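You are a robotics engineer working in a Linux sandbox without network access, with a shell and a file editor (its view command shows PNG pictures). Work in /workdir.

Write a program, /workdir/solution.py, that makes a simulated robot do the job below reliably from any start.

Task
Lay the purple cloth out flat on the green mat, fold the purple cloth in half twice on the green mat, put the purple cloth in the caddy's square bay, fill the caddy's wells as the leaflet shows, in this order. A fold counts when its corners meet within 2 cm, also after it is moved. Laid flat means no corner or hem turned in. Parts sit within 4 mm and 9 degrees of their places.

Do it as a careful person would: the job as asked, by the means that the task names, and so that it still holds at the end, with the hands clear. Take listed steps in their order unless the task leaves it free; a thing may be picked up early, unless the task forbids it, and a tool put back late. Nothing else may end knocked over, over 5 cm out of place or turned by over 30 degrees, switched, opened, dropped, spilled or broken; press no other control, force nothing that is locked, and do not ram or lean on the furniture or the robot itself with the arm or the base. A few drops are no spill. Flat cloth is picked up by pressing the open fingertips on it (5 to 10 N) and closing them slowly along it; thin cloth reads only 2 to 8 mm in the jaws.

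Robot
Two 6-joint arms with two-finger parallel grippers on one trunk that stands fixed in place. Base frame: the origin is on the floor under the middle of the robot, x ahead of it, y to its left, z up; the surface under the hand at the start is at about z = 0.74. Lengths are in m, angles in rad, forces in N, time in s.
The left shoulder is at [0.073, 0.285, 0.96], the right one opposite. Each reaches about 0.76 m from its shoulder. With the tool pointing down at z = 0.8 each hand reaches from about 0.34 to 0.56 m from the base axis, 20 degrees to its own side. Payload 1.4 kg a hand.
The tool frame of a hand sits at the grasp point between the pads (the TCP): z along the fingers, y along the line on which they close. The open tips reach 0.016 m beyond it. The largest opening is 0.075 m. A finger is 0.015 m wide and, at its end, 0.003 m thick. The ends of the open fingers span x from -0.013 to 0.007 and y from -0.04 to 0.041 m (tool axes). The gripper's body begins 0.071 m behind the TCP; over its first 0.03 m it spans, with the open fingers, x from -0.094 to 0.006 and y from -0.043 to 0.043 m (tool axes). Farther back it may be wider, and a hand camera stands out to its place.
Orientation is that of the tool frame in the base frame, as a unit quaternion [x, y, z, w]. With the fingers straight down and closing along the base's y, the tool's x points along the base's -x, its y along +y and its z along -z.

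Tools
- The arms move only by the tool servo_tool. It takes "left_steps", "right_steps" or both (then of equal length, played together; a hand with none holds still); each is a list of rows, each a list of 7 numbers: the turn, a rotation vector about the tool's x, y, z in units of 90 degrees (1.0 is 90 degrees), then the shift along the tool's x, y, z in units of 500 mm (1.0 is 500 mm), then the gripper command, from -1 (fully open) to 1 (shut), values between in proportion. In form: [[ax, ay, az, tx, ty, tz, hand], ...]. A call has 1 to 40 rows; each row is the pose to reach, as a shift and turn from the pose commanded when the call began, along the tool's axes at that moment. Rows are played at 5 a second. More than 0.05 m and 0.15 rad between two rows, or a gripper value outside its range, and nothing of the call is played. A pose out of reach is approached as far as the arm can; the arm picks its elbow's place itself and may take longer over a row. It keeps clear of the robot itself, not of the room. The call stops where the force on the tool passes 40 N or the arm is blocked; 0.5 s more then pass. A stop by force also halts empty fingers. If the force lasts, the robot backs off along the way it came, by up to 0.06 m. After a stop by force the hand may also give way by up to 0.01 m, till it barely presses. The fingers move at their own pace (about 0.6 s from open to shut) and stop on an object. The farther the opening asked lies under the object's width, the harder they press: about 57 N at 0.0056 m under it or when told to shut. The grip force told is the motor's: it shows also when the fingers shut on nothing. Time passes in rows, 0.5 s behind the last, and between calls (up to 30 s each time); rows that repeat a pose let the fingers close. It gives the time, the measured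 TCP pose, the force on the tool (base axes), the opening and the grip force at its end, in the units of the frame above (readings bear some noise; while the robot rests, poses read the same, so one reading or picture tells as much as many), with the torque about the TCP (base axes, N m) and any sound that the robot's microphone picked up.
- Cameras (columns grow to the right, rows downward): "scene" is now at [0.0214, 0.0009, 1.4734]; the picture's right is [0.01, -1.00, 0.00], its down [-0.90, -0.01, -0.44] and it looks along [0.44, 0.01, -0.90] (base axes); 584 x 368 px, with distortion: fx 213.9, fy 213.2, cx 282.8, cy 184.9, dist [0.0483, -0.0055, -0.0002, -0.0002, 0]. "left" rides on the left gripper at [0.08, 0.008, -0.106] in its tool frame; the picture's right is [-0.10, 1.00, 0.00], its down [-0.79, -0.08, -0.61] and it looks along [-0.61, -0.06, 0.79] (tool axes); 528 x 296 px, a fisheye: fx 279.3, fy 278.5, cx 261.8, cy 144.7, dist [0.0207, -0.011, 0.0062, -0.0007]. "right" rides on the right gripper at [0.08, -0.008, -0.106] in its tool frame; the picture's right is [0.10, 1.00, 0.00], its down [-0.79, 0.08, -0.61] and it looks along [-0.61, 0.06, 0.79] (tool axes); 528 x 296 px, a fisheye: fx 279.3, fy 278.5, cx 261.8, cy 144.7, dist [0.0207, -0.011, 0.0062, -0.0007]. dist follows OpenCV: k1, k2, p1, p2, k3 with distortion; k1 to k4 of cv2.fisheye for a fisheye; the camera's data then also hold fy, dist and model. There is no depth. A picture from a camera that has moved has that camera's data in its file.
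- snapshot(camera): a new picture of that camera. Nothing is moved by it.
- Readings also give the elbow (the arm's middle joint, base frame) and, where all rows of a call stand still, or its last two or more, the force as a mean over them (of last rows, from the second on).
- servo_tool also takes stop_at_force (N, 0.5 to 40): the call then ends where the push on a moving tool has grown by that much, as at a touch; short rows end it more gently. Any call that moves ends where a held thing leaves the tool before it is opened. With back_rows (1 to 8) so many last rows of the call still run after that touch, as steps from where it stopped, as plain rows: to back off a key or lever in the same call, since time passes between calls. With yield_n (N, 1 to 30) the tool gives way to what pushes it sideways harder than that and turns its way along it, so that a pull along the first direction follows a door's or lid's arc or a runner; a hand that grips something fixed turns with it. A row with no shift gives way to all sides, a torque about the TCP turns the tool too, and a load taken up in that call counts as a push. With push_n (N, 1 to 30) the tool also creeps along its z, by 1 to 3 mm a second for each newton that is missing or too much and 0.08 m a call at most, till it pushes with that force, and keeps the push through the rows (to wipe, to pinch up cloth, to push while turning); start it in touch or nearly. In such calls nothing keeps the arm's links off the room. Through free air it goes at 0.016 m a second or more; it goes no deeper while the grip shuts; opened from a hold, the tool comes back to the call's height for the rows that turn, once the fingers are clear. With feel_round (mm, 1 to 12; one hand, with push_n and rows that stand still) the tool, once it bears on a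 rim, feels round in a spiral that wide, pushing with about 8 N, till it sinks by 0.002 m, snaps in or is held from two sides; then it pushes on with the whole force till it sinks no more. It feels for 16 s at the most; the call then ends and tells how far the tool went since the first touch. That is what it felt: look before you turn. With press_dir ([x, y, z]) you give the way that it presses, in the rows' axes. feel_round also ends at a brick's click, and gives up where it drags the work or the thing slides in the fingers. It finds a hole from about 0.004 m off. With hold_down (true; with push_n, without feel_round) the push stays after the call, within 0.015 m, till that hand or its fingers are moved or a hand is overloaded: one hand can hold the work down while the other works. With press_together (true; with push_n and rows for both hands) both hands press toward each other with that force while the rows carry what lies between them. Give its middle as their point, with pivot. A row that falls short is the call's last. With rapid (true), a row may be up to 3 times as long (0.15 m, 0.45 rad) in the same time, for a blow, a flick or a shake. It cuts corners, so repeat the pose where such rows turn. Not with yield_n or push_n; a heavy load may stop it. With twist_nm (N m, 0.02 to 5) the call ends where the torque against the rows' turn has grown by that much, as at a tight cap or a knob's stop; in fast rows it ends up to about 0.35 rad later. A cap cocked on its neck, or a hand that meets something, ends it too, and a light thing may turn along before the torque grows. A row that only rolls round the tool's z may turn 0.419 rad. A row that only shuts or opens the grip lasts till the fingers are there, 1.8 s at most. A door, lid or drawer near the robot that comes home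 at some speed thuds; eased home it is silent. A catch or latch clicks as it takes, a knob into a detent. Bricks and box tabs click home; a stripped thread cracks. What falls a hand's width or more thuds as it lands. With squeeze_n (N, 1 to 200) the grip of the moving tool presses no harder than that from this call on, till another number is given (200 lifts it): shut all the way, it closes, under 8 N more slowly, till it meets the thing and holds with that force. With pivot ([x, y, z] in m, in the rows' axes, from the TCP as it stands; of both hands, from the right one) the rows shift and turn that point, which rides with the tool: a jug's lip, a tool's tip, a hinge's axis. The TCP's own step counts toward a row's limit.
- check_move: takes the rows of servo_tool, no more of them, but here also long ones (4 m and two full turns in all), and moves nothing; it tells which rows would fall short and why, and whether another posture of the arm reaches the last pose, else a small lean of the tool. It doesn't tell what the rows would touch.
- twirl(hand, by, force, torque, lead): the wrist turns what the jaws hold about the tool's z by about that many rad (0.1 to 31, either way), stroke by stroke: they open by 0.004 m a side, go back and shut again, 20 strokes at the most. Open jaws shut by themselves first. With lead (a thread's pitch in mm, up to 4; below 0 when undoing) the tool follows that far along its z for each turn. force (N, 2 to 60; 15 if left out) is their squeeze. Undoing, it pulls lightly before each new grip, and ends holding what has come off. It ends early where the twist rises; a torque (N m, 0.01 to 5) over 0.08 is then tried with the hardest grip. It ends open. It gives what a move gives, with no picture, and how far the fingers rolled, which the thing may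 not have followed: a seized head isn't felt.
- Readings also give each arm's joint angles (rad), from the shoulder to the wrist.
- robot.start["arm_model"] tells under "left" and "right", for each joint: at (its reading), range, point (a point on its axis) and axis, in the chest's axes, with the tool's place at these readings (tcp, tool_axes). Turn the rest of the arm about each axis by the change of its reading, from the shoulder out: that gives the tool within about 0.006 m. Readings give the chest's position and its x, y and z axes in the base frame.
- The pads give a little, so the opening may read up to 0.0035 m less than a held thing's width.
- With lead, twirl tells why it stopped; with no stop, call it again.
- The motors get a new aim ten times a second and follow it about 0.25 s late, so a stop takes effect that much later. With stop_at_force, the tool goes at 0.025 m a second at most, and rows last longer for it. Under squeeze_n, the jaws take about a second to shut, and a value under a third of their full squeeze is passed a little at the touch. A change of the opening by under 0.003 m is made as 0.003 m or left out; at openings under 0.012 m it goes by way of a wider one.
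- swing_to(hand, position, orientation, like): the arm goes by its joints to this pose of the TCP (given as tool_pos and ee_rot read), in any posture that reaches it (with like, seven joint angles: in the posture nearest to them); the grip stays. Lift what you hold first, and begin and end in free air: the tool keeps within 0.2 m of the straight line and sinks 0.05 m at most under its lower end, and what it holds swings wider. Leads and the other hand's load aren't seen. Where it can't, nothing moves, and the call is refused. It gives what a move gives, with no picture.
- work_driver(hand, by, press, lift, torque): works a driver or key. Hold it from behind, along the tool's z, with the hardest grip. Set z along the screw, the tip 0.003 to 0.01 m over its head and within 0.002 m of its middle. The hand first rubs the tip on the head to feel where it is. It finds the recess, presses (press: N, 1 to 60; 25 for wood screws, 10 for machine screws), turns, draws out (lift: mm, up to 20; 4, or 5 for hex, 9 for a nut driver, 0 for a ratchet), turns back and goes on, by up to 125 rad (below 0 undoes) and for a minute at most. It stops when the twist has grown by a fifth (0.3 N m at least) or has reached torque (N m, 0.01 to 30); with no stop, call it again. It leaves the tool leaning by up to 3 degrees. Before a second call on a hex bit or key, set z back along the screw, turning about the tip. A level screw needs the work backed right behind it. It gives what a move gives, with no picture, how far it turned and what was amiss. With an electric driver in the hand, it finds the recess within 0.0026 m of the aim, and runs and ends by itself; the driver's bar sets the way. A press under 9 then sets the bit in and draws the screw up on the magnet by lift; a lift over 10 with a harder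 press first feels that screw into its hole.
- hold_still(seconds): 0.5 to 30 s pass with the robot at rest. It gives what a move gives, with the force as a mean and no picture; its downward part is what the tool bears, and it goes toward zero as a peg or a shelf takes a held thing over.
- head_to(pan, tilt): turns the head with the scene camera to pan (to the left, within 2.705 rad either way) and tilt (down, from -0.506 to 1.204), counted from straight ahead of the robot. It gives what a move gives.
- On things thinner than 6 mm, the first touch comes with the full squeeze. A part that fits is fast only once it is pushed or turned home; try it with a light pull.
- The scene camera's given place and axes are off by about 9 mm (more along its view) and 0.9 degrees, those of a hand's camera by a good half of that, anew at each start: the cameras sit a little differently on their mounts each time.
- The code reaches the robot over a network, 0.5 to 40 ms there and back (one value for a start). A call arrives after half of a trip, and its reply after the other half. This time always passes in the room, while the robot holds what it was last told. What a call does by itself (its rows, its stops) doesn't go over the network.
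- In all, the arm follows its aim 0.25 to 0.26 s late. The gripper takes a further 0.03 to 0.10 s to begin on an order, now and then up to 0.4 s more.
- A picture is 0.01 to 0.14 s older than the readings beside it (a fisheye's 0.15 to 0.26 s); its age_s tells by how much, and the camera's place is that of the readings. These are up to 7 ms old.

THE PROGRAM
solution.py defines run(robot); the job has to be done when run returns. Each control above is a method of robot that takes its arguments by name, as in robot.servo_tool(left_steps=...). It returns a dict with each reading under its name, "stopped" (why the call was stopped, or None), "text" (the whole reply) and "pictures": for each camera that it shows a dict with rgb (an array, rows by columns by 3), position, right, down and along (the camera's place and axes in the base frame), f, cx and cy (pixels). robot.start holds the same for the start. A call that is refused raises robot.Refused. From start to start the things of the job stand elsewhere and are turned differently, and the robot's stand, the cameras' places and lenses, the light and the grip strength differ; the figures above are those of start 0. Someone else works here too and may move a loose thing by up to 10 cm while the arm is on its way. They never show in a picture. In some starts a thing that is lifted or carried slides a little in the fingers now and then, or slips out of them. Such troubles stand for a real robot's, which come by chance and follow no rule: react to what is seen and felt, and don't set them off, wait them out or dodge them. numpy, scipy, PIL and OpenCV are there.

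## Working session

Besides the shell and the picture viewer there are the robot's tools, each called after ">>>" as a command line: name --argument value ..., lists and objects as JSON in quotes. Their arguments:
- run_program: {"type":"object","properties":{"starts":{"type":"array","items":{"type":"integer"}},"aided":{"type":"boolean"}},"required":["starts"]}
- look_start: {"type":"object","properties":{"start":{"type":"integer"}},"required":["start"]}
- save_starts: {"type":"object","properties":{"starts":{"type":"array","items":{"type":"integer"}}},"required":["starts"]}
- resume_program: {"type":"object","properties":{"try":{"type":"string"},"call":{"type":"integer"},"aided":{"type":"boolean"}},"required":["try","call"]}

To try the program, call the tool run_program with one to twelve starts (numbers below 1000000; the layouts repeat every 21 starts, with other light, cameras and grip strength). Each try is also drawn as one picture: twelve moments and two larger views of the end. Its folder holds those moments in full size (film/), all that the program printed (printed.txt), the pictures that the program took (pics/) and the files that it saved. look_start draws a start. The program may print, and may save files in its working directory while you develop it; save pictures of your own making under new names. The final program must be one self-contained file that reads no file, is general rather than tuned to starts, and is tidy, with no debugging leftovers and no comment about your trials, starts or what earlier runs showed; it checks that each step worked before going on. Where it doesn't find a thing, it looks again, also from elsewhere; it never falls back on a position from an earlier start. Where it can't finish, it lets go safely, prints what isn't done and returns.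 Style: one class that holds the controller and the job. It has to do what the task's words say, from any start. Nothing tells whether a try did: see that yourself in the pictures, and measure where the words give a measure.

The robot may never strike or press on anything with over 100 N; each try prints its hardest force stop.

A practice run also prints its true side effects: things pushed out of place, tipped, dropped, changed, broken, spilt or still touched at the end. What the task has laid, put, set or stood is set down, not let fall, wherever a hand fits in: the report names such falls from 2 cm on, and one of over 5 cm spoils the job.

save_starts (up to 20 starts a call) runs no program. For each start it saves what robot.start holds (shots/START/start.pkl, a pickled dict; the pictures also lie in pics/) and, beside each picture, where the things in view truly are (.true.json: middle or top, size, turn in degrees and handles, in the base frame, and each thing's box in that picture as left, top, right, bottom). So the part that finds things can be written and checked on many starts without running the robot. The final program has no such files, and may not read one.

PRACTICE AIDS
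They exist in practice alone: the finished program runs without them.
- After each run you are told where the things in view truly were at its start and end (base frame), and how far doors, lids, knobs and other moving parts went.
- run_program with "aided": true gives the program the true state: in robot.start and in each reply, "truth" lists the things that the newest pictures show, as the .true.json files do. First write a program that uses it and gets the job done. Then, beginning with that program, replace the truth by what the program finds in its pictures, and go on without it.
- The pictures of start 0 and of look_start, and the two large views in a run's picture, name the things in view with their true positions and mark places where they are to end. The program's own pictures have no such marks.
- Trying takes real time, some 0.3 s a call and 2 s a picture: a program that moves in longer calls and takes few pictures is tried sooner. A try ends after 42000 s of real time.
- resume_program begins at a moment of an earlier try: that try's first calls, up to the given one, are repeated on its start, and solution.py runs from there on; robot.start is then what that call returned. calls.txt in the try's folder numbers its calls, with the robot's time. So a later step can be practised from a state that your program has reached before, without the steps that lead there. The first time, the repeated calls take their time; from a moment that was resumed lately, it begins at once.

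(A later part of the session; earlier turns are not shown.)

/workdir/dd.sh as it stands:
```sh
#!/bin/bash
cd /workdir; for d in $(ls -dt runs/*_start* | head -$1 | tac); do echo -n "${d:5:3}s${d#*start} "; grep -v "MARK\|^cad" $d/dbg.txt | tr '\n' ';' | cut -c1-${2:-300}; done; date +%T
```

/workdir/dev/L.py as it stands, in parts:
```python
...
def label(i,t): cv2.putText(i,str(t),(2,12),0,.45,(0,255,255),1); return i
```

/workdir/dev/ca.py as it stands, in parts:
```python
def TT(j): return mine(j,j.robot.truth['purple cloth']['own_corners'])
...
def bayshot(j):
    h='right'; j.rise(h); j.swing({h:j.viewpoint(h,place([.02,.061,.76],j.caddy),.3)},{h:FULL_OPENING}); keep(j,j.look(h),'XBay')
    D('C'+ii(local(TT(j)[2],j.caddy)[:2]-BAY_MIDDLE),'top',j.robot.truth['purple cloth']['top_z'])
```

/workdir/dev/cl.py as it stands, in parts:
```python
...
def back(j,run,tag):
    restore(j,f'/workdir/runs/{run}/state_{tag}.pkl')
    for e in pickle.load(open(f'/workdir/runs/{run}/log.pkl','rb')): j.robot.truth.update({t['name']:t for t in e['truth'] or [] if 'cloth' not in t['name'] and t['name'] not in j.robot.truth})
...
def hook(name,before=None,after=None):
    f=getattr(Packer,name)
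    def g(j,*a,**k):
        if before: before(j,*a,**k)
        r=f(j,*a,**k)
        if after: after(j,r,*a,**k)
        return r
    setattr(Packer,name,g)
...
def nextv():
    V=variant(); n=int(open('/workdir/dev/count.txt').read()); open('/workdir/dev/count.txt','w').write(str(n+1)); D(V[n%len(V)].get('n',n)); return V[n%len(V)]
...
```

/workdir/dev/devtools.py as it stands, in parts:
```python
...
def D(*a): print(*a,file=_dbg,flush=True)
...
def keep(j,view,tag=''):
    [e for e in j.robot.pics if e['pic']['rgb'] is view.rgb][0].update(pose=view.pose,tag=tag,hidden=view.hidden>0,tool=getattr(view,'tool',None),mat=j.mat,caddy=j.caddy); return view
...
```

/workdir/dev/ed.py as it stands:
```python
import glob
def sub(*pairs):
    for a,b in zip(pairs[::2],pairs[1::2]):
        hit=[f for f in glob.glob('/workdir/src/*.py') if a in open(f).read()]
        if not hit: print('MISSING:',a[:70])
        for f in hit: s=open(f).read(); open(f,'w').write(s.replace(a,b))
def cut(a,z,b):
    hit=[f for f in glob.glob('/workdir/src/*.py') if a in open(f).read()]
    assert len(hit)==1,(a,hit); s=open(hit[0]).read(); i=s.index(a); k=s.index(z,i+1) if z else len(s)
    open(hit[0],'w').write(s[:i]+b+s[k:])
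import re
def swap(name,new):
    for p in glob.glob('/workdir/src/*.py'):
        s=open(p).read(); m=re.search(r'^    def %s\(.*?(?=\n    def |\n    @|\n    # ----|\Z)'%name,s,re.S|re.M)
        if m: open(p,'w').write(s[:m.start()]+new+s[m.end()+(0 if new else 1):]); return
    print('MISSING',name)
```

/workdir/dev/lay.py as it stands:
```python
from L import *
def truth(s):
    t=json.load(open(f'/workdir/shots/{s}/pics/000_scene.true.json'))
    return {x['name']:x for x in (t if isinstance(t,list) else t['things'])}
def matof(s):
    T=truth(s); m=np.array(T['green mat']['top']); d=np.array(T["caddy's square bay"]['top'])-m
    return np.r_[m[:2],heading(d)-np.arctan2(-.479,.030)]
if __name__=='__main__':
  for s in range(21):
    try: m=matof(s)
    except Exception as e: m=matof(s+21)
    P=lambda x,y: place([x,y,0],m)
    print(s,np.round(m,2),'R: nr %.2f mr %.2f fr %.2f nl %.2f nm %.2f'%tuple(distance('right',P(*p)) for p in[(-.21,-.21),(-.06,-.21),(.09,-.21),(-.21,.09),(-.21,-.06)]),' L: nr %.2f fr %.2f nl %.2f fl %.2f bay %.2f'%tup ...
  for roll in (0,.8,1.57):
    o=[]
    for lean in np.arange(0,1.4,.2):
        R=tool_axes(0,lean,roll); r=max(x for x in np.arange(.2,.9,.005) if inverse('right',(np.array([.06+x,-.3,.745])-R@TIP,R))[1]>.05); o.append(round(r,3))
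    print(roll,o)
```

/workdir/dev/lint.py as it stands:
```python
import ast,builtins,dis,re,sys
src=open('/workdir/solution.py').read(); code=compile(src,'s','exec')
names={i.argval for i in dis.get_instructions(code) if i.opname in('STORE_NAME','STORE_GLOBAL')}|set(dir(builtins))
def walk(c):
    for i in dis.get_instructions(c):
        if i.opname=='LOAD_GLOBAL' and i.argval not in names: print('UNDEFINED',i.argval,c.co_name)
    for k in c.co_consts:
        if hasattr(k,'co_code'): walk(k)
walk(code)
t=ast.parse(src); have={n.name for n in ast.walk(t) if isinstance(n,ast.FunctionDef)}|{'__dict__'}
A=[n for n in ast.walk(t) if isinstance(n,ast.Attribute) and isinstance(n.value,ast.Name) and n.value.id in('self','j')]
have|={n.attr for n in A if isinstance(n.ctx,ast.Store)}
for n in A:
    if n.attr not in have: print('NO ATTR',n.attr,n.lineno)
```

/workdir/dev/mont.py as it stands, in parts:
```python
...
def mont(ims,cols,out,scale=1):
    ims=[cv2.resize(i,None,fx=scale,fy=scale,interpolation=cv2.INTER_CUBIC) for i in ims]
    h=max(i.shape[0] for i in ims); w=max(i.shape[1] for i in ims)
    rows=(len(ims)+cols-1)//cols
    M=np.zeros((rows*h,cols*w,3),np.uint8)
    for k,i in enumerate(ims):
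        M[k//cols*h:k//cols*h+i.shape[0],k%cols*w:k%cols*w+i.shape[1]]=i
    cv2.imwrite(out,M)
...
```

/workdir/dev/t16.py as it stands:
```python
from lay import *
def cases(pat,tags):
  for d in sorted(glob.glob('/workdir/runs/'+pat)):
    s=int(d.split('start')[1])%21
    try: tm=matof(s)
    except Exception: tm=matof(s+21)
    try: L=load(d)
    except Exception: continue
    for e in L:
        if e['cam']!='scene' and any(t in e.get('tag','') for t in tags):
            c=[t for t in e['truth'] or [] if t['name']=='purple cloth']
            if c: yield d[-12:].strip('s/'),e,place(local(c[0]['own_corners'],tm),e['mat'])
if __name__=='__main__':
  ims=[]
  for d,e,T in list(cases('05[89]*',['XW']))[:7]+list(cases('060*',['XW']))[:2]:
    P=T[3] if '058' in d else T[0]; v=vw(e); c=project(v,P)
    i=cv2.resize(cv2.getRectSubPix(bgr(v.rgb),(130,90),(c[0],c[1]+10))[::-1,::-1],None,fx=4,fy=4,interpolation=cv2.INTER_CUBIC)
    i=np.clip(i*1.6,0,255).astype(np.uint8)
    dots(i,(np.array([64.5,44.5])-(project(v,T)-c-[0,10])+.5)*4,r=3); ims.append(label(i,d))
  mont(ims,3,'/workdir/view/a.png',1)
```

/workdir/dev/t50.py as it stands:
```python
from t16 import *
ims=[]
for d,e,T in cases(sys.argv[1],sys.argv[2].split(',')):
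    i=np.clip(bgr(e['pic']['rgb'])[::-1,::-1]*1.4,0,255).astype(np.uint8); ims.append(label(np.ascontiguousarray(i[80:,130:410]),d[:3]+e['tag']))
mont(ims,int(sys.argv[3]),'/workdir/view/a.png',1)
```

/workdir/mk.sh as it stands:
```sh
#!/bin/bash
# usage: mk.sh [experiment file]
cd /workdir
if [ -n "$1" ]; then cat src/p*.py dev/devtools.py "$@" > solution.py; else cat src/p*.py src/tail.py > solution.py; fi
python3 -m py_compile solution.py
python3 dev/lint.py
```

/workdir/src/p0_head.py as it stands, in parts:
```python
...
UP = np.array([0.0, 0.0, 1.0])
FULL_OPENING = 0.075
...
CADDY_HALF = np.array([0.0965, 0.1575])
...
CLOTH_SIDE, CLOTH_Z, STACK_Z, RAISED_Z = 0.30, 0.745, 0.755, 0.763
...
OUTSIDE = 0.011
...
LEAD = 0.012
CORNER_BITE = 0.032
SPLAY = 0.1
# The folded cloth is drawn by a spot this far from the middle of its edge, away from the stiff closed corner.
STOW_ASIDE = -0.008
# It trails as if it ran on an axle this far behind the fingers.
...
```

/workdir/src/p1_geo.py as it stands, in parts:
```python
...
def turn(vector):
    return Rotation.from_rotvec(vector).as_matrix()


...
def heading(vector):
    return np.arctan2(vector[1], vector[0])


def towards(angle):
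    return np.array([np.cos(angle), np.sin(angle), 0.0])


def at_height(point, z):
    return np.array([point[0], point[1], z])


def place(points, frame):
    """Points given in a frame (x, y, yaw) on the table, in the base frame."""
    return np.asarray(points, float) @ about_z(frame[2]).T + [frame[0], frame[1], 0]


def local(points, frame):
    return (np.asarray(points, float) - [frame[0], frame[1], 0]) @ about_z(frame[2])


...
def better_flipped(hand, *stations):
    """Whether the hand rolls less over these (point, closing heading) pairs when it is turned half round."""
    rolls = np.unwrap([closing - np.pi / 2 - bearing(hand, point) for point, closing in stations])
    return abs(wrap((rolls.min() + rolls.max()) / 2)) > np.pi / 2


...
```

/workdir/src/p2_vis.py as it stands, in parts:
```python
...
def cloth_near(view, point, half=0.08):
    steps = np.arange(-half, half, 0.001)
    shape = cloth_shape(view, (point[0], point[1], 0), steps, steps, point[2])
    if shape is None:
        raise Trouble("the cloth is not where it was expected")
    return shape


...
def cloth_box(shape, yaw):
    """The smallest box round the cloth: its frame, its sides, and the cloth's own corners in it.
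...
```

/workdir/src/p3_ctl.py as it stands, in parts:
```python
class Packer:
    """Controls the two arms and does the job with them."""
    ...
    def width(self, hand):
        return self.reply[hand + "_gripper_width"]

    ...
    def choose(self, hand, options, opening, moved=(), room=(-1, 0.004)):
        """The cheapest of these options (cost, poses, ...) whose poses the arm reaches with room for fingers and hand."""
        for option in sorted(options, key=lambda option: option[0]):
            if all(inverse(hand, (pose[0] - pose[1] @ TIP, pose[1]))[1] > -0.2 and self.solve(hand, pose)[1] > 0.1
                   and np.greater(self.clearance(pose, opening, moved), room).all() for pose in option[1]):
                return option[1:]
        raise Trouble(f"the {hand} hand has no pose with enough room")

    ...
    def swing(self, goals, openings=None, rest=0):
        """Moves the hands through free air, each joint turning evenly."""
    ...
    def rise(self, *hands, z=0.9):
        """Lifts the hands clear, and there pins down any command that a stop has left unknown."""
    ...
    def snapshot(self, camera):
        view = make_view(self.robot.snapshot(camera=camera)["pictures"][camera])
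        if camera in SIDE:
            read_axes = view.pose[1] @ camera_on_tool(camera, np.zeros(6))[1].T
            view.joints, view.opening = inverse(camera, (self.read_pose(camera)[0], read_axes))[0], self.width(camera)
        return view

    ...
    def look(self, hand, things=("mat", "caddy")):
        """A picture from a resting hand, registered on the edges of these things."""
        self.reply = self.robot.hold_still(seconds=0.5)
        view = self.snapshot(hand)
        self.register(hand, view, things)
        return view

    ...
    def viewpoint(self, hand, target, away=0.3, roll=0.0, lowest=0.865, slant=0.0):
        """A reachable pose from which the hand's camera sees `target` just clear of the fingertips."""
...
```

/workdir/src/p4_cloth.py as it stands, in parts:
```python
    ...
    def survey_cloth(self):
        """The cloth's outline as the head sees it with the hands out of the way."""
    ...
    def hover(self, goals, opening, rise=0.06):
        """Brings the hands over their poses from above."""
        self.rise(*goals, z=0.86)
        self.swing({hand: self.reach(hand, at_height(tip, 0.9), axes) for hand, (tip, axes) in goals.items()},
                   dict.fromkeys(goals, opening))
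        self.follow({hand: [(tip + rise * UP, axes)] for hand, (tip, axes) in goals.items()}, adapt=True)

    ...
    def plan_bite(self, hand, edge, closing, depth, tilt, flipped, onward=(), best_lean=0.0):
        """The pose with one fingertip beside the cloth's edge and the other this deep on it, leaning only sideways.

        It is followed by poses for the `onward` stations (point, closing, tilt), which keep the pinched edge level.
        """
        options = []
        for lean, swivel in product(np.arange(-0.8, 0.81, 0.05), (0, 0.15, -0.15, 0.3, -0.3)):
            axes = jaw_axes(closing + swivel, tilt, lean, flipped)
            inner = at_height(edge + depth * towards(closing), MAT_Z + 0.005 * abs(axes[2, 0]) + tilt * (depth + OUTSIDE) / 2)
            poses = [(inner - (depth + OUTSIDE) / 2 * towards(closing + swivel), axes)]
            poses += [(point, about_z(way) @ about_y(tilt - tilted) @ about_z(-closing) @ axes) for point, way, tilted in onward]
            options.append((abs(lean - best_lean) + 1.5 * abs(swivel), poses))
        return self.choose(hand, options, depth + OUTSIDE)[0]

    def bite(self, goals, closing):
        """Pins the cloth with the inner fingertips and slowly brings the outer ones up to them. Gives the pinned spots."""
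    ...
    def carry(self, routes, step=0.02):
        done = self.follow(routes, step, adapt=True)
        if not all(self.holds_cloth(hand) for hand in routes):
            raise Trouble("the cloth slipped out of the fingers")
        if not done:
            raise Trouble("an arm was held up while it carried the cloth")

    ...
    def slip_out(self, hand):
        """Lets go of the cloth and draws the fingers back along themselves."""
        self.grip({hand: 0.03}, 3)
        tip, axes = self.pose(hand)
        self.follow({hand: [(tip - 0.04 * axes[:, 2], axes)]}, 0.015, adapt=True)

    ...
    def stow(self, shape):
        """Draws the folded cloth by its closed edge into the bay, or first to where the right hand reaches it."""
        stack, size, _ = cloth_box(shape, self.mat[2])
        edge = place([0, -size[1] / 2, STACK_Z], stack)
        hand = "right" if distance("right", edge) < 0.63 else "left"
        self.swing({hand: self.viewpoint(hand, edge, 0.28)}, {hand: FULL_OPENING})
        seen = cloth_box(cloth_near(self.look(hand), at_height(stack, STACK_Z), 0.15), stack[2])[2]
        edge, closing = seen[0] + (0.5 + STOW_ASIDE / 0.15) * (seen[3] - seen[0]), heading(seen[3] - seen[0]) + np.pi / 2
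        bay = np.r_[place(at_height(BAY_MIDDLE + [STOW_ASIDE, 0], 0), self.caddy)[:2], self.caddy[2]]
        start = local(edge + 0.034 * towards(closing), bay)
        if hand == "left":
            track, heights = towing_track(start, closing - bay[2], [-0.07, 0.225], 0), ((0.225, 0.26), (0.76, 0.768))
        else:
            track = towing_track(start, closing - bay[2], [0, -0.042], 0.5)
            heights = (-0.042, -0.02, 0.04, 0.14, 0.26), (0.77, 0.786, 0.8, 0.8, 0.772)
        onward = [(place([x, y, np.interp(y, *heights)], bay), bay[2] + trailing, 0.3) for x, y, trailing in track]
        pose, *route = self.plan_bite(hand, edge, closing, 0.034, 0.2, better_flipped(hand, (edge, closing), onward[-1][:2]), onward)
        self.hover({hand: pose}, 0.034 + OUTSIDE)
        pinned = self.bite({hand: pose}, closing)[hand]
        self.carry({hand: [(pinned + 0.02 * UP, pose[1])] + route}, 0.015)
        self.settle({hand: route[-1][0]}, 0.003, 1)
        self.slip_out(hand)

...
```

>>> run_program --starts '[54,55,56,57,59,61,62,63,66,68,70,72]' --aided true

```text
start 54: the program ran to its end; ended at 282 s after 161 calls; force stops 0; side effects: none; picture: runs/119_start54/film.png
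truly, at the start (base frame, m): purple cloth middle [0.425, -0.22, 0.749], its own corners [[0.515, -0.279, 0.762], [0.247, -0.174, 0.766], [0.303, -0.184, 0.748], [0.593, -0.188, 0.743]], 43% lying open; green mat top [0.481, 0.069, 0.741], turned -91.0 degrees; caddy's square bay top [0.502, -0.41, 0.745], turned -91.0 degrees; wax tin middle [0.354, -0.432, 0.76], turned -89.0 degrees; chrome paste tin middle [0.328, -0.62, 0.76], turned 100.0 degrees; alloy polish bottle middle [0.352, -0.337, 0.782], turned -26.0 degrees; touch-up paint bottle middle [0.353, -0.501, 0.77], turned -58.0 degrees; visor spray bottle middle [0.258, -0.597, 0.785], turned 107.0 degrees; saddle soap bottle middle [0.259, -0.447, 0.78], turned 88.0 degrees; spoke brush middle [0.245, -0.385, 0.777], turned -16.0 degrees; caddy middle [0.501, -0.471, 0.755], turned -91.0 degrees
truly, at the end (base frame, m):

start 55: the program ran to its end; ended at 262 s after 153 calls; force stops 0; side effects: none; picture: runs/119_start55/film.png
truly, at the start (base frame, m): purple cloth middle [0.466, -0.228, 0.749], its own corners [[0.565, -0.271, 0.762], [0.284, -0.21, 0.766], [0.341, -0.211, 0.748], [0.628, -0.17, 0.744]], 42% lying open; green mat top [0.499, 0.062, 0.741], turned -82.0 degrees; caddy's square bay top [0.593, -0.408, 0.745], turned -82.0 degrees; wax tin middle [0.367, -0.499, 0.76], turned 136.0 degrees; chrome paste tin middle [0.439, -0.627, 0.76], turned 69.0 degrees; alloy polish bottle middle [0.345, -0.366, 0.782], turned -81.0 degrees; touch-up paint bottle middle [0.451, -0.516, 0.77], turned -21.0 degrees; visor spray bottle middle [0.41, -0.563, 0.785], turned -87.0 degrees; saddle soap bottle middle [0.43, -0.404, 0.78], turned 171.0 degrees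; spoke brush middle [0.334, -0.569, 0.777], turned 102.0 degrees
truly, at the end (base frame, m):

start 56: the program ran to its end; ended at 322 s after 179 calls; force stops 0; side effects: none; picture: runs/119_start56/film.png
truly, at the start (base frame, m): purple cloth middle [0.511, 0.047, 0.749], its own corners [[0.604, -0.008, 0.762], [0.332, 0.086, 0.766], [0.388, 0.079, 0.748], [0.678, 0.085, 0.743]], 43% lying open; green mat top [0.557, 0.338, 0.741], turned -89.0 degrees; caddy's square bay top [0.596, -0.14, 0.745], turned -89.0 degrees; wax tin middle [0.418, -0.08, 0.76], turned -17.0 degrees; chrome paste tin middle [0.442, -0.241, 0.76], turned 85.0 degrees; alloy polish bottle middle [0.447, -0.323, 0.782], turned -72.0 degrees; touch-up paint bottle middle [0.341, -0.212, 0.77], turned 87.0 degrees; visor spray bottle middle [0.353, -0.359, 0.785], turned 80.0 degrees; saddle soap bottle middle [0.401, -0.165, 0.78], turned -20.0 degrees; spoke brush middle [0.331, -0.023, 0.777], turned 53.0 degrees; caddy middle [0.597, -0.201, 0.755], turned -89.0 degrees
truly, at the end (base frame, m):

start 57: the program ran to its end; ended at 316 s after 183 calls; force stops 0; side effects: none; picture: runs/119_start57/film.png
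truly, at the start (base frame, m): purple cloth middle [0.52, 0.054, 0.749], its own corners [[0.604, -0.013, 0.762], [0.348, 0.118, 0.766], [0.402, 0.103, 0.748], [0.69, 0.069, 0.743]], 43% lying open; green mat top [0.606, 0.336, 0.741], turned -97.0 degrees; caddy's square bay top [0.577, -0.143, 0.745], turned -97.0 degrees; wax tin middle [0.334, -0.17, 0.76], turned -175.0 degrees; chrome paste tin middle [0.393, -0.343, 0.76], turned -31.0 degrees; alloy polish bottle middle [0.401, -0.262, 0.782], turned 119.0 degrees; touch-up paint bottle middle [0.326, -0.303, 0.77], turned -99.0 degrees; visor spray bottle middle [0.313, -0.243, 0.785], turned 140.0 degrees; saddle soap bottle middle [0.358, -0.074, 0.78], turned 42.0 degrees; spoke brush middle [0.417, -0.145, 0.777], turned -44.0 degrees; caddy middle [0.57, -0.203, 0.755], turned -97.0 degrees
truly, at the end (base frame, m):

start 59: the program ran to its end; ended at 311 s after 182 calls; force stops 0; side effects: none; picture: runs/119_start59/film.png
truly, at the start (base frame, m): purple cloth middle [0.489, 0.094, 0.749], its own corners [[0.573, 0.027, 0.762], [0.317, 0.157, 0.766], [0.371, 0.142, 0.748], [0.659, 0.109, 0.743]], 43% lying open; green mat top [0.574, 0.376, 0.741], turned -97.0 degrees; caddy's square bay top [0.547, -0.103, 0.745], turned -97.0 degrees; wax tin middle [0.394, -0.046, 0.76], turned 115.0 degrees; chrome paste tin middle [0.305, -0.215, 0.76], turned 105.0 degrees; alloy polish bottle middle [0.362, -0.145, 0.782], turned 16.0 degrees; touch-up paint bottle middle [0.297, -0.124, 0.77], turned 53.0 degrees; visor spray bottle middle [0.376, -0.301, 0.785], turned -156.0 degrees; saddle soap bottle middle [0.306, -0.041, 0.78], turned -69.0 degrees;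 spoke brush middle [0.387, -0.24, 0.777], turned -69.0 degrees; caddy middle [0.54, -0.163, 0.755], turned -97.0 degrees
truly, at the end (base frame, m):

start 61: the program ran to its end; ended at 402 s after 229 calls; force stops 0; side effects: none; picture: runs/119_start61/film.png
truly, at the start (base frame, m): purple cloth middle [0.477, 0.059, 0.749], its own corners [[0.584, 0.065, 0.762], [0.306, -0.009, 0.766], [0.357, 0.016, 0.748], [0.594, 0.184, 0.743]], 43% lying open; green mat top [0.352, 0.326, 0.741], turned -55.0 degrees; caddy's square bay top [0.651, -0.049, 0.745], turned -55.0 degrees; wax tin middle [0.549, -0.165, 0.76], turned -64.0 degrees; chrome paste tin middle [0.569, -0.356, 0.76], turned 127.0 degrees; alloy polish bottle middle [0.506, -0.255, 0.782], turned -2.0 degrees; touch-up paint bottle middle [0.423, -0.13, 0.77], turned 67.0 degrees; visor spray bottle middle [0.578, -0.227, 0.785], turned 84.0 degrees; saddle soap bottle middle [0.474, -0.201, 0.78], turned 53.0 degrees; spoke brush middle [0.474, -0.079, 0.777], turned 132.0 degrees
truly, at the end (base frame, m):

start 62: the program ran to its end; ended at 284 s after 162 calls; force stops 0; side effects: none; picture: runs/119_start62/film.png
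truly, at the start (base frame, m): purple cloth middle [0.516, -0.191, 0.749], its own corners [[0.617, -0.229, 0.762], [0.333, -0.183, 0.766], [0.389, -0.181, 0.748], [0.674, -0.124, 0.743]], 43% lying open; green mat top [0.511, 0.104, 0.741], turned -79.0 degrees; caddy's square bay top [0.631, -0.36, 0.745], turned -79.0 degrees; wax tin middle [0.493, -0.434, 0.76], turned -71.0 degrees; chrome paste tin middle [0.487, -0.528, 0.76], turned -114.0 degrees; alloy polish bottle middle [0.471, -0.35, 0.782], turned 72.0 degrees; touch-up paint bottle middle [0.429, -0.458, 0.77], turned 133.0 degrees; visor spray bottle middle [0.402, -0.535, 0.785], turned 51.0 degrees; saddle soap bottle middle [0.359, -0.311, 0.78], turned 93.0 degrees; spoke brush middle [0.479, -0.604, 0.777], turned 114.0 degrees; caddy middle [0.643, -0.42, 0.755], turned -79.0 degrees
truly, at the end (base frame, m):

start 63: the program ran to its end; ended at 549 s after 282 calls; force stops 0; side effects: none; picture: runs/119_start63/film.png
truly, at the start (base frame, m): purple cloth middle [0.394, -0.103, 0.749], its own corners [[0.497, -0.137, 0.762], [0.211, -0.103, 0.766], [0.267, -0.099, 0.748], [0.549, -0.03, 0.743]], 43% lying open; green mat top [0.376, 0.191, 0.741], turned -77.0 degrees; caddy's square bay top [0.517, -0.268, 0.745], turned -77.0 degrees; wax tin middle [0.316, -0.39, 0.76], turned 96.0 degrees; chrome paste tin middle [0.383, -0.455, 0.76], turned -109.0 degrees; alloy polish bottle middle [0.378, -0.337, 0.782], turned -143.0 degrees; touch-up paint bottle middle [0.245, -0.412, 0.77], turned -130.0 degrees; visor spray bottle middle [0.303, -0.475, 0.785], turned 6.0 degrees; saddle soap bottle middle [0.279, -0.329, 0.78], turned 141.0 degrees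; spoke brush middle [0.241, -0.201, 0.777], turned -31.0 degrees; caddy middle [0.531, -0.327, 0.755], turned -77.0 degrees
truly, at the end (base frame, m):

start 66: the program ran to its end; ended at 326 s after 185 calls; force stops 0; side effects: none; picture: runs/119_start66/film.png
truly, at the start (base frame, m): purple cloth middle [0.547, 0.027, 0.749], its own corners [[0.631, -0.041, 0.762], [0.375, 0.091, 0.766], [0.43, 0.075, 0.748], [0.718, 0.041, 0.743]], 43% lying open; green mat top [0.633, 0.309, 0.741], turned -97.0 degrees; caddy's square bay top [0.605, -0.17, 0.745], turned -97.0 degrees; wax tin middle [0.457, -0.186, 0.76], turned -97.0 degrees; chrome paste tin middle [0.376, -0.358, 0.76], turned -109.0 degrees; alloy polish bottle middle [0.419, -0.284, 0.782], turned -168.0 degrees; touch-up paint bottle middle [0.451, -0.083, 0.77], turned -45.0 degrees; visor spray bottle middle [0.367, -0.117, 0.785], turned 2.0 degrees; saddle soap bottle middle [0.354, -0.186, 0.78], turned 33.0 degrees; spoke brush middle [0.329, -0.271, 0.777], turned 82.0 degrees; caddy middle [0.598, -0.231, 0.755], turned -97.0 degrees
truly, at the end (base frame, m):

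start 68: the program ran to its end; ended at 337 s after 196 calls; force stops 0; side effects: none; picture: runs/119_start68/film.png
truly, at the start (base frame, m): purple cloth middle [0.496, 0.03, 0.749], its own corners [[0.598, -0.005, 0.762], [0.313, 0.033, 0.766], [0.369, 0.037, 0.748], [0.652, 0.101, 0.743]], 43% lying open; green mat top [0.483, 0.324, 0.741], turned -77.0 degrees; caddy's square bay top [0.617, -0.136, 0.745], turned -77.0 degrees; wax tin middle [0.435, -0.325, 0.76], turned 78.0 degrees; chrome paste tin middle [0.519, -0.397, 0.76], turned 119.0 degrees; alloy polish bottle middle [0.332, -0.085, 0.782], turned -128.0 degrees; touch-up paint bottle middle [0.457, -0.171, 0.77], turned 120.0 degrees; visor spray bottle middle [0.402, -0.161, 0.785], turned -155.0 degrees; saddle soap bottle middle [0.453, -0.089, 0.78], turned -150.0 degrees; spoke brush middle [0.43, -0.229, 0.777], turned -91.0 degrees
truly, at the end (base frame, m):

start 70: the program ran to its end; ended at 382 s after 221 calls; force stops 0; side effects: none; picture: runs/119_start70/film.png
truly, at the start (base frame, m): purple cloth middle [0.459, 0.081, 0.749], its own corners [[0.562, 0.047, 0.762], [0.276, 0.081, 0.766], [0.332, 0.086, 0.748], [0.614, 0.154, 0.743]], 43% lying open; green mat top [0.442, 0.375, 0.741], turned -77.0 degrees; caddy's square bay top [0.582, -0.084, 0.745], turned -77.0 degrees; wax tin middle [0.43, -0.119, 0.76], turned -78.0 degrees; chrome paste tin middle [0.496, -0.331, 0.76], turned -81.0 degrees; alloy polish bottle middle [0.392, -0.057, 0.782], turned 8.0 degrees; touch-up paint bottle middle [0.318, -0.111, 0.77], turned 51.0 degrees; visor spray bottle middle [0.422, -0.281, 0.785], turned -30.0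 degrees; saddle soap bottle middle [0.37, -0.153, 0.78], turned 107.0 degrees; spoke brush middle [0.39, -0.361, 0.777], turned -106.0 degrees; caddy middle [0.596, -0.143, 0.755], turned -77.0 degrees
truly, at the end (base frame, m):

start 72: the program ran to its end; ended at 538 s after 294 calls; force stops 0; side effects: none; picture: runs/119_start72/film.png
truly, at the start (base frame, m): purple cloth middle [0.444, 0.077, 0.749], its own corners [[0.552, 0.077, 0.762], [0.27, 0.02, 0.766], [0.322, 0.042, 0.748], [0.568, 0.195, 0.743]], 43% lying open; green mat top [0.335, 0.351, 0.741], turned -58.0 degrees; caddy's square bay top [0.612, -0.041, 0.745], turned -58.0 degrees; wax tin middle [0.456, -0.142, 0.76], turned 160.0 degrees; chrome paste tin middle [0.543, -0.28, 0.76], turned -63.0 degrees; alloy polish bottle middle [0.486, -0.214, 0.782], turned 154.0 degrees; touch-up paint bottle middle [0.546, -0.206, 0.77], turned -146.0 degrees; visor spray bottle middle [0.487, -0.337, 0.785], turned -43.0 degrees; saddle soap bottle middle [0.374, -0.101, 0.78], turned -163.0 degrees; spoke brush middle [0.415, -0.217, 0.777], turned 168.0 degrees
truly, at the end (base frame, m):
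```

```bash
cd /workdir && ./dd.sh 12 420
```

```text
119s55 @75 open 1.0 s296;@102 A6/10 B-3/6;@126 A-3/1 B-4/4 D0/-7 M12;r-0.4;@145 A-2/-8 B0/1 D4/-14 M16;C(-88 69) top 0.781;
119s62 @76 open 1.0 s295;@107 A5/9 B-4/5;@132 A-2/0 B-4/4 D-1/-6 M10;r-0.5;@154 A-1/-9 B-1/2 D3/-13 M16;C(-88 62) top 0.784;
119s54 @78 open 0.99 s284;@106 A9/2 B4/-2;@132 A12/7 B5/-7 D-2/-10 M22;r-0.2;@153 A9/1 B5/-14 D-8/-26 M32;C(-74 80) top 0.787;
119s59 @77 open 0.98 s288;@108 A-6/3 B1/0;@132 A-6/13 B-1/0 D-7/-4 M17;l-0.1;@152 A-2/13 B1/-2 D-5/-9 M22;r-0.4;@174 A-9/4 B-3/-4 D-10/-17 M21;C(-69 79) top 0.785;
119s57 @77 open 0.99 s289;@109 A5/2 B-3/-3;@134 A5/30 B-5/-8 D-3/7 M39;l-0.3;@153 A6/21 B-2/-15 D1/-5 M37;r-0.4;@175 A4/18 B-4/-17 D-5/-10 M36;C(-72 74) top 0.788;
119s66 @77 open 1.0 s293;@108 A-8/7 B-1/0;@136 A-9/-1 B-5/-5 D-1/-17 M18;l-0.4;@156 A-7/2 B-4/-6 D0/-25 M28;r-0.6;@177 A-15/-15 B-8/-13 D-12/-41 M43;C(-77 79) top 0.788;
119s56 @76 open 0.98 s277;@107 A3/5 B2/2;@131 A20/22 B1/-6 D3/-14 M40;l-0.3;@150 A17/18 B1/-12 D1/-18 M39;r-0.6;@171 A15/19 B-1/-18 D-6/-30 M53;C(-74 74) top 0.796;
119s68 !58  r:meet the other ar;@81 open 0.99 s292;a corner of the cloth is not where it was expected;@90 open 0.99 s292;@121 A13/11 B0/5;@148 A2/-2 B-2/4 D2/-5 M10;l-0.3;@167 A2/-10 B-2/0 D1/-19 M19;r-0.5;@188 A3/-17 B1/-7 D1/-29 M29;C(-85 82) top 0.782;
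119s61 @76 open 0.99 s292;@92 open 0.95 s272 NOTFLAT;@124 A-10/9 B-2/4;@150 A-13/-1 B-3/5 D2/-3 M15;l-0.1;@168 A-15/-8 B-4/3 D1/-14 M18;the right hand has no pose with enough room;@176 A-15/-8 B-4/3 D1/-14 M18;the right hand has no pose with enough room;@184 A-15/-8 B-4/3 D1/-14 M18;the right hand has no pose with enough room;@192 A-15/-8 B-4/3 D1/-14 M18;the right hand has no pose with enough room;@200 A-15/-8 B-4/3 D1/-14
119s70 @78 open 1.0 s294;@96 open 0.99 s284;@125 A19/-1 B-8/-5;the fingers missed a layer of the cloth;@148 A12/15 B-8/-6;@172 A14/16 B-9/-5 D-14/-7 M36;l-0.0;@191 A9/14 B-10/-5 D-14/-10 M33;r-0.5;@213 A-8/-5 B-10/-11 D-23/-42 M48;C(-76 79) top 0.796;
119s72 !14  l:meet the robot's ;the cloth slipped out of the fingers;@82 open 0.95 s227 NOTFLAT;@95 open 0.95 s284 NOTFLAT;@108 open 0.93 s272 NOTFLAT;@138 open 0.9 s251 NOTFLAT;@151 open 0.91 s271 NOTFLAT;@168 open 0.89 s266 NOTFLAT;@197 open 0.8 s153 NOTFLAT;!201  l:meet the robot's ;!223 3r held thing left too;@236 open 0.67 s70 NOTFLAT;@275 open 0.67 s71 NOTFLAT;the left hand has no pose with enough room;@283 open 0.67 
119s63 !66 4r held thing left too;the cloth slipped out of the fingers;the right hand missed its corner of the cloth;@145 open 0.74 s103 NOTFLAT;a corner of the cloth is not where it was expected;@169 open 0.75 s103 NOTFLAT;@205 open 0.84 s67 NOTFLAT;@242 open 0.83 s75 NOTFLAT;EXC Trouble('the cloth could not be laid flat') ['experiment:2064', 'pack_cloth:1605', 'lay_flat:1601'];
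14:33:43
```

```bash
cd /workdir && cat > dev/e45.py <<'EOF'
def rel(j,tag,h):
    v=j.snapshot(h); v.hidden=np.zeros(1); keep(j,v,'XB'+tag); P=local(TT(j),j.mat); d=P-P[1]; e=d-getattr(j,'d0',d); j.d0=d
    return tag+' '+','.join('%.0f/%.0f'%tuple(1e3*e[i,:2]) for i in (2,0,3))
def once(j,V,h):
    j.snapshot('scene'); T=TT(j); stack=np.r_[place(local(T[1],j.mat)+[.075,-.075,0],j.mat)[:2],j.mat[2]]
    j.rise(h); j.swing({h:j.viewpoint(h,place([0,-.075,STACK_Z],stack),.28)},{h:FULL_OPENING})
    seen=cloth_box(cloth_near(j.look(h),at_height(stack,STACK_Z),.15),stack[2])[2]; rel(j,'0',h); o=[]
    edge,closing=seen[0]+.45*(seen[3]-seen[0]),heading(seen[3]-seen[0])+np.pi/2; dep=V.get('dep',.034); globals().update(LEAD=V.get('lead',.012))
    pose=j.plan_bite(h,edge,closing,dep,V.get('tilt',.2),better_flipped(h,(edge,closing)))[0]; j.hover({h:pose},dep+OUTSIDE)
    td=j.touch_down; j.touch_down=lambda g,f,c:(td(g,V.get('f',f),c),o.append(rel(j,'t',h)))
    p=j.bite({h:pose},closing)[h]; del j.touch_down; o.append(rel(j,'b',h)+' w%.0f'%(1e3*j.width(h))); way=towards(closing); R=turn(V.get('dt',.1)*np.cross(way,UP))@pose[1]
    p=at_height(p,V.get('z',.765)); j.carry({h:[(p,pose[1]),(p-V.get('tow',.06)*way,R)]},.015); o.append(rel(j,'c',h))
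    j.slip_out(h); j.rise(h); o.append(rel(j,'r',h)); D(*o,'top',j.robot.truth['purple cloth']['top_z'])
def experiment(j):
    V=nextv(); back(j,*V['at'])
    for i in range(3): once(j,V,V.get('h','left'))
EOF
cat > dev/variant.txt <<'EOF'
[dict(at=('119_start68','148'),**v) for v in (dict(n='base'),dict(n='dep22',dep=.022),dict(n='dep48',dep=.048),dict(n='tilt0',tilt=0.,dt=-.3),dict(n='lead25',lead=.025),dict(n='tilt.6',tilt=.6,dt=0))]
EOF
echo 0 > dev/count.txt; ./mk.sh dev/cl.py dev/pa.py dev/ca.py dev/e45.py
```

```text
(no output)
```

>>> resume_program --try "119_start68" --call 148 --aided true

```text
start 68: the program ran to its end; ended at 327 s after 71 calls; force stops 0; side effects: none; picture: runs/120_start68/film.png
truly, at the start (base frame, m): purple cloth middle [0.496, 0.03, 0.749], its own corners [[0.598, -0.005, 0.762], [0.313, 0.033, 0.766], [0.369, 0.037, 0.748], [0.652, 0.101, 0.743]], 43% lying open; green mat top [0.483, 0.324, 0.741], turned -77.0 degrees; caddy's square bay top [0.617, -0.136, 0.745], turned -77.0 degrees; wax tin middle [0.435, -0.325, 0.76], turned 78.0 degrees; chrome paste tin middle [0.519, -0.397, 0.76], turned 119.0 degrees; alloy polish bottle middle [0.332, -0.085, 0.782], turned -128.0 degrees; touch-up paint bottle middle [0.457, -0.171, 0.77], turned 120.0 degrees; visor spray bottle middle [0.402, -0.161, 0.785], turned -155.0 degrees; saddle soap bottle middle [0.453, -0.089, 0.78], turned -150.0 degrees; spoke brush middle [0.43, -0.229, 0.777], turned -91.0 degrees
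truly, at the end (base frame, m):
```

```bash
cd /workdir && ./dd.sh 1 500; cd dev; python3 t50.py '120*' XB 5
```

```text
120s68 base;t 0/0,0/0,-0/-1 b 0/0,1/-0,2/-2 w10 c -3/3,-1/0,-1/0 r -0/-1,-0/-1,-1/-1 top 0.775;t 0/1,0/1,-0/0 b -0/-1,-0/-2,1/-5 w8 c 0/1,1/-1,0/2 r 0/0,0/1,-1/0 top 0.776;t 0/0,-0/-1,-0/-1 b 0/0,-0/-1,1/-2 w9 c -1/3,0/1,0/1 r 0/0,0/1,-1/1 top 0.777;
14:51:41
```

View /workdir/view/a.png

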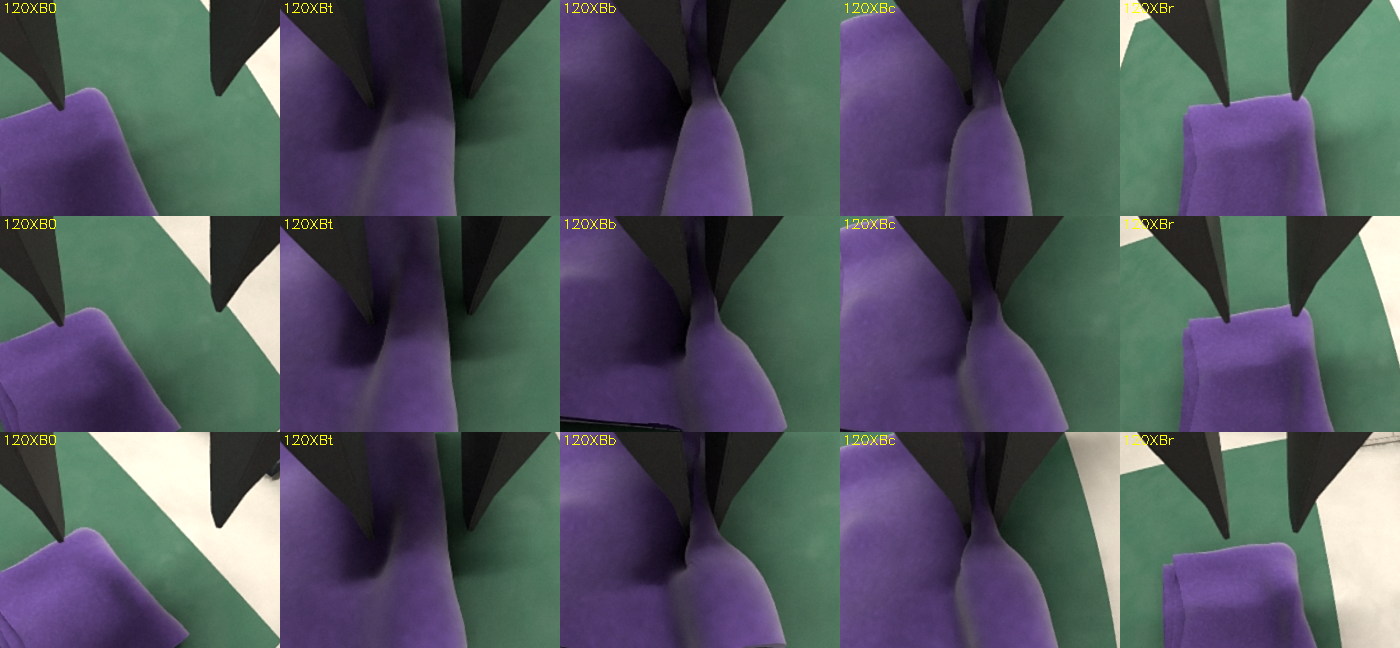

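```bash
cd /workdir && cat > dev/e50.py <<'EOF'
def rel(j,tag,h):
    v=j.snapshot(h); v.hidden=np.zeros(1); keep(j,v,'XB'+tag); P=local(TT(j),j.mat); d=P-P[1]; e=d-getattr(j,'d0',d); j.d0=d
    D(tag+' '+','.join('%.0f/%.0f'%tuple(1e3*e[i,:2]) for i in (2,0,3)).replace('-0','0'))
hook('bite',lambda j,g,c: rel(j,'0',*g),lambda j,r,g,c: (rel(j,'b',*g),D('w%.0f'%(1e3*j.width(*g)))))
_c=Packer.carry
def carry(j,routes,step=.02):
    (h,r),=routes.items()
    for i,(a,b) in enumerate(((0,1),(1,6),(6,11),(11,99))): _c(j,{h:r[a:b]},step); rel(j,'c',h)
Packer.carry=carry
hook('slip_out',after=lambda j,r,h: rel(j,'r',h))
def experiment(j):
    V=nextv(); back(j,*V['at']); globals().update(V.get('g',{}))
    for i in range(2):
        s=j.survey_cloth()
        if local(s.middle,j.caddy)[1]>CADDY_HALF[1]: j.stow(s)
    j.survey_cloth(); bayshot(j)
EOF
echo "[dict(n='',at=('119_start68','148'))]" > dev/variant.txt; ./mk.sh dev/cl.py dev/pa.py dev/ca.py dev/e50.py; cat > dev/t57.py <<'EOF'
from t16 import *
ims=[]
for d,e,T in cases(sys.argv[1],sys.argv[2].split(',')):
    i=np.clip(bgr(e['pic']['rgb'])[::-1,::-1]*1.4,0,255).astype(np.uint8); ims.append(label(cv2.resize(i,None,fx=.62,fy=.62,interpolation=cv2.INTER_AREA),d[-2:]+e['tag']))
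mont(ims,int(sys.argv[3]),'/workdir/view/a.png',1)
EOF
```

```text
(no output)
```

>>> resume_program --try "119_start68" --call 148 --aided true

```text
start 68: the program ran to its end; ended at 349 s after 67 calls; force stops 0; side effects: none; picture: runs/121_start68/film.png
truly, at the start (base frame, m): purple cloth middle [0.496, 0.03, 0.749], its own corners [[0.598, -0.005, 0.762], [0.313, 0.033, 0.766], [0.369, 0.037, 0.748], [0.652, 0.101, 0.743]], 43% lying open; green mat top [0.483, 0.324, 0.741], turned -77.0 degrees; caddy's square bay top [0.617, -0.136, 0.745], turned -77.0 degrees; wax tin middle [0.435, -0.325, 0.76], turned 78.0 degrees; chrome paste tin middle [0.519, -0.397, 0.76], turned 119.0 degrees; alloy polish bottle middle [0.332, -0.085, 0.782], turned -128.0 degrees; touch-up paint bottle middle [0.457, -0.171, 0.77], turned 120.0 degrees; visor spray bottle middle [0.402, -0.161, 0.785], turned -155.0 degrees; saddle soap bottle middle [0.453, -0.089, 0.78], turned -150.0 degrees; spoke brush middle [0.43, -0.229, 0.777], turned -91.0 degrees
truly, at the end (base frame, m):
```

```bash
cd /workdir && ./dd.sh 1 700; cd dev; python3 t57.py '121*' XB 4
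```

```text
121s68 ;@2 A2/-2 B-2/4 D2/-5 M10;0 0/0,0/0,0/0;b 0/0,-1/-3,-2/-7;w8;c -1/-1,-1/0,-2/1;c 1/2,2/-1,3/-2;c -1/1,-1/-1,-2/0;c -2/1,0/0,0/-1;r 0/0,-1/0,-1/1;@30 A3/-11 B1/-1 D1/-16 M16;0 0/0,0/0,0/0;b 1/0,2/0,3/-5;w9;c -1/-3,-2/1,-2/6;c 0/1,5/1,11/-3;c -1/1,-3/0,-9/-2;c 1/3,-3/-3,-6/-9;r 0/0,0/0,0/0;@59 A2/-15 B0/-2 D-3/-31 M31;C(-83 78) top 0.788;
14:57:18
```

View /workdir/view/a.png

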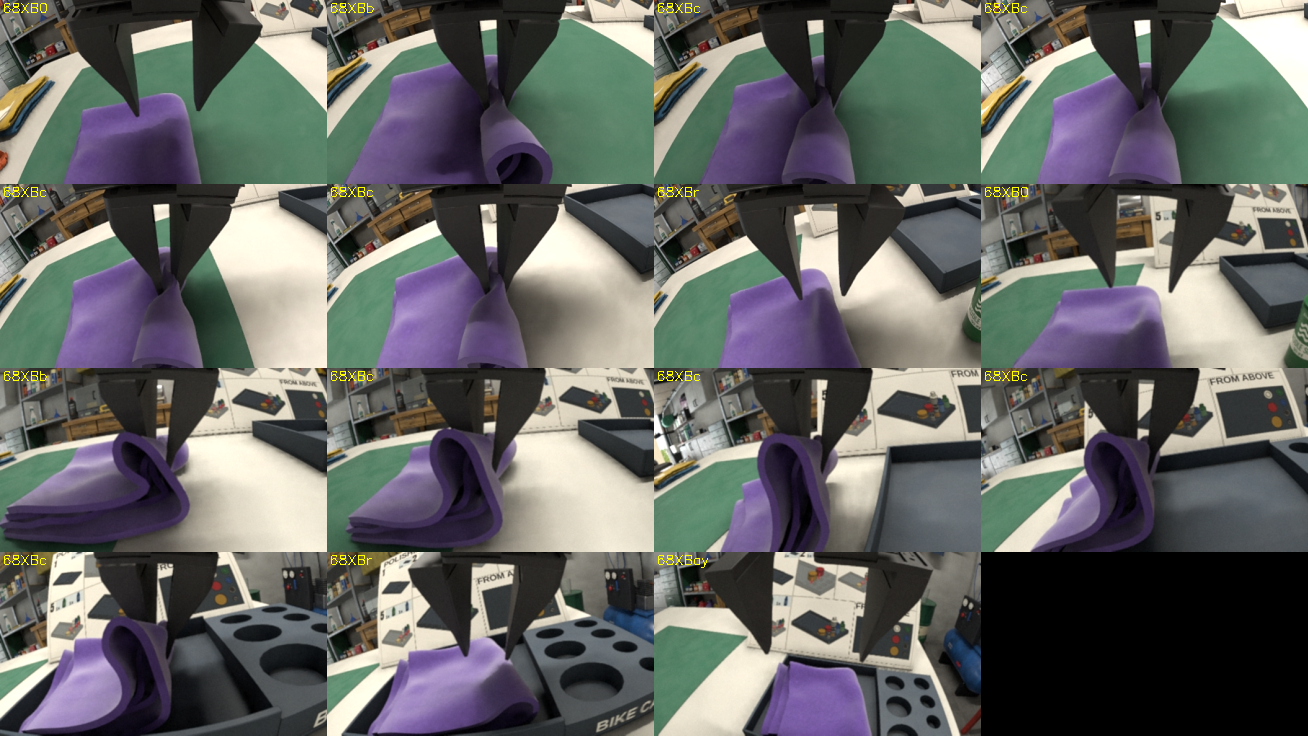

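```bash
cd /workdir && cat > /tmp/x.py <<'EOF'
import sys; sys.path.insert(0,'dev')
from ed import *
sub("+ tilt * (depth + OUTSIDE) / 2)","+ np.tan(tilt) * (depth + OUTSIDE) / 2)",
"return self.choose(hand, options, depth + OUTSIDE)[0]","return self.choose(hand, options, (depth + OUTSIDE) / np.cos(tilt))[0]",
"local(edge + 0.034 * towards(closing), bay)","local(edge + STACK_BITE * towards(closing), bay)",
"[0, -0.042], 0.5)","[0, STACK_BITE - 0.078], 0.5)","(-0.042, -0.02, 0.04","(-0.055, -0.025, 0.04",
"bay[2] + trailing, 0.3)","bay[2] + trailing, STACK_TILT + 0.1)",
"self.plan_bite(hand, edge, closing, 0.034, 0.2, better","self.plan_bite(hand, edge, closing, STACK_BITE, STACK_TILT, better",
"self.hover({hand: pose}, 0.034 + OUTSIDE)","self.hover({hand: pose}, (STACK_BITE + OUTSIDE) / np.cos(STACK_TILT))",
"[(pinned + 0.02 * UP, pose[1])] + route","[(at_height(pinned, 0.765), pose[1])] + route",
"SPLAY = 0.1\n","SPLAY = 0.1\nSTACK_BITE, STACK_TILT = 0.024, 0.6\n")
EOF
python3 /tmp/x.py; cat > dev/variant.txt <<'EOF'
[dict(at=('119_start68','148'),n=(d,t),g=dict(STACK_BITE=d,STACK_TILT=t)) for d,t in ((.024,.6),(.022,.2),(.03,.5))]
EOF
echo 0 > dev/count.txt; ./mk.sh dev/cl.py dev/pa.py dev/ca.py dev/e50.py
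```

```text
(no output)
```

>>> resume_program --try "119_start68" --call 148 --aided true

```text
start 68: the program ran to its end; ended at 304 s after 37 calls; force stops 0; side effects: none; picture: runs/122_start68/film.png
truly, at the start (base frame, m): purple cloth middle [0.496, 0.03, 0.749], its own corners [[0.598, -0.005, 0.762], [0.313, 0.033, 0.766], [0.369, 0.037, 0.748], [0.652, 0.101, 0.743]], 43% lying open; green mat top [0.483, 0.324, 0.741], turned -77.0 degrees; caddy's square bay top [0.617, -0.136, 0.745], turned -77.0 degrees; wax tin middle [0.435, -0.325, 0.76], turned 78.0 degrees; chrome paste tin middle [0.519, -0.397, 0.76], turned 119.0 degrees; alloy polish bottle middle [0.332, -0.085, 0.782], turned -128.0 degrees; touch-up paint bottle middle [0.457, -0.171, 0.77], turned 120.0 degrees; visor spray bottle middle [0.402, -0.161, 0.785], turned -155.0 degrees; saddle soap bottle middle [0.453, -0.089, 0.78], turned -150.0 degrees; spoke brush middle [0.43, -0.229, 0.777], turned -91.0 degrees
truly, at the end (base frame, m):
```

>>> resume_program --try "119_start68" --call 148 --aided true

```text
start 68: the program ran to its end; ended at 338 s after 68 calls; force stops 0; side effects: none; picture: runs/123_start68/film.png
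truly, at the start (base frame, m): purple cloth middle [0.496, 0.03, 0.749], its own corners [[0.598, -0.005, 0.762], [0.313, 0.033, 0.766], [0.369, 0.037, 0.748], [0.652, 0.101, 0.743]], 43% lying open; green mat top [0.483, 0.324, 0.741], turned -77.0 degrees; caddy's square bay top [0.617, -0.136, 0.745], turned -77.0 degrees; wax tin middle [0.435, -0.325, 0.76], turned 78.0 degrees; chrome paste tin middle [0.519, -0.397, 0.76], turned 119.0 degrees; alloy polish bottle middle [0.332, -0.085, 0.782], turned -128.0 degrees; touch-up paint bottle middle [0.457, -0.171, 0.77], turned 120.0 degrees; visor spray bottle middle [0.402, -0.161, 0.785], turned -155.0 degrees; saddle soap bottle middle [0.453, -0.089, 0.78], turned -150.0 degrees; spoke brush middle [0.43, -0.229, 0.777], turned -91.0 degrees
truly, at the end (base frame, m):
```

>>> resume_program --try "119_start68" --call 148 --aided true

```text
start 68: the program ran to its end; ended at 304 s after 37 calls; force stops 0; side effects: none; picture: runs/124_start68/film.png
truly, at the start (base frame, m): purple cloth middle [0.496, 0.03, 0.749], its own corners [[0.598, -0.005, 0.762], [0.313, 0.033, 0.766], [0.369, 0.037, 0.748], [0.652, 0.101, 0.743]], 43% lying open; green mat top [0.483, 0.324, 0.741], turned -77.0 degrees; caddy's square bay top [0.617, -0.136, 0.745], turned -77.0 degrees; wax tin middle [0.435, -0.325, 0.76], turned 78.0 degrees; chrome paste tin middle [0.519, -0.397, 0.76], turned 119.0 degrees; alloy polish bottle middle [0.332, -0.085, 0.782], turned -128.0 degrees; touch-up paint bottle middle [0.457, -0.171, 0.77], turned 120.0 degrees; visor spray bottle middle [0.402, -0.161, 0.785], turned -155.0 degrees; saddle soap bottle middle [0.453, -0.089, 0.78],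 turned -150.0 degrees; spoke brush middle [0.43, -0.229, 0.777], turned -91.0 degrees
truly, at the end (base frame, m):
```

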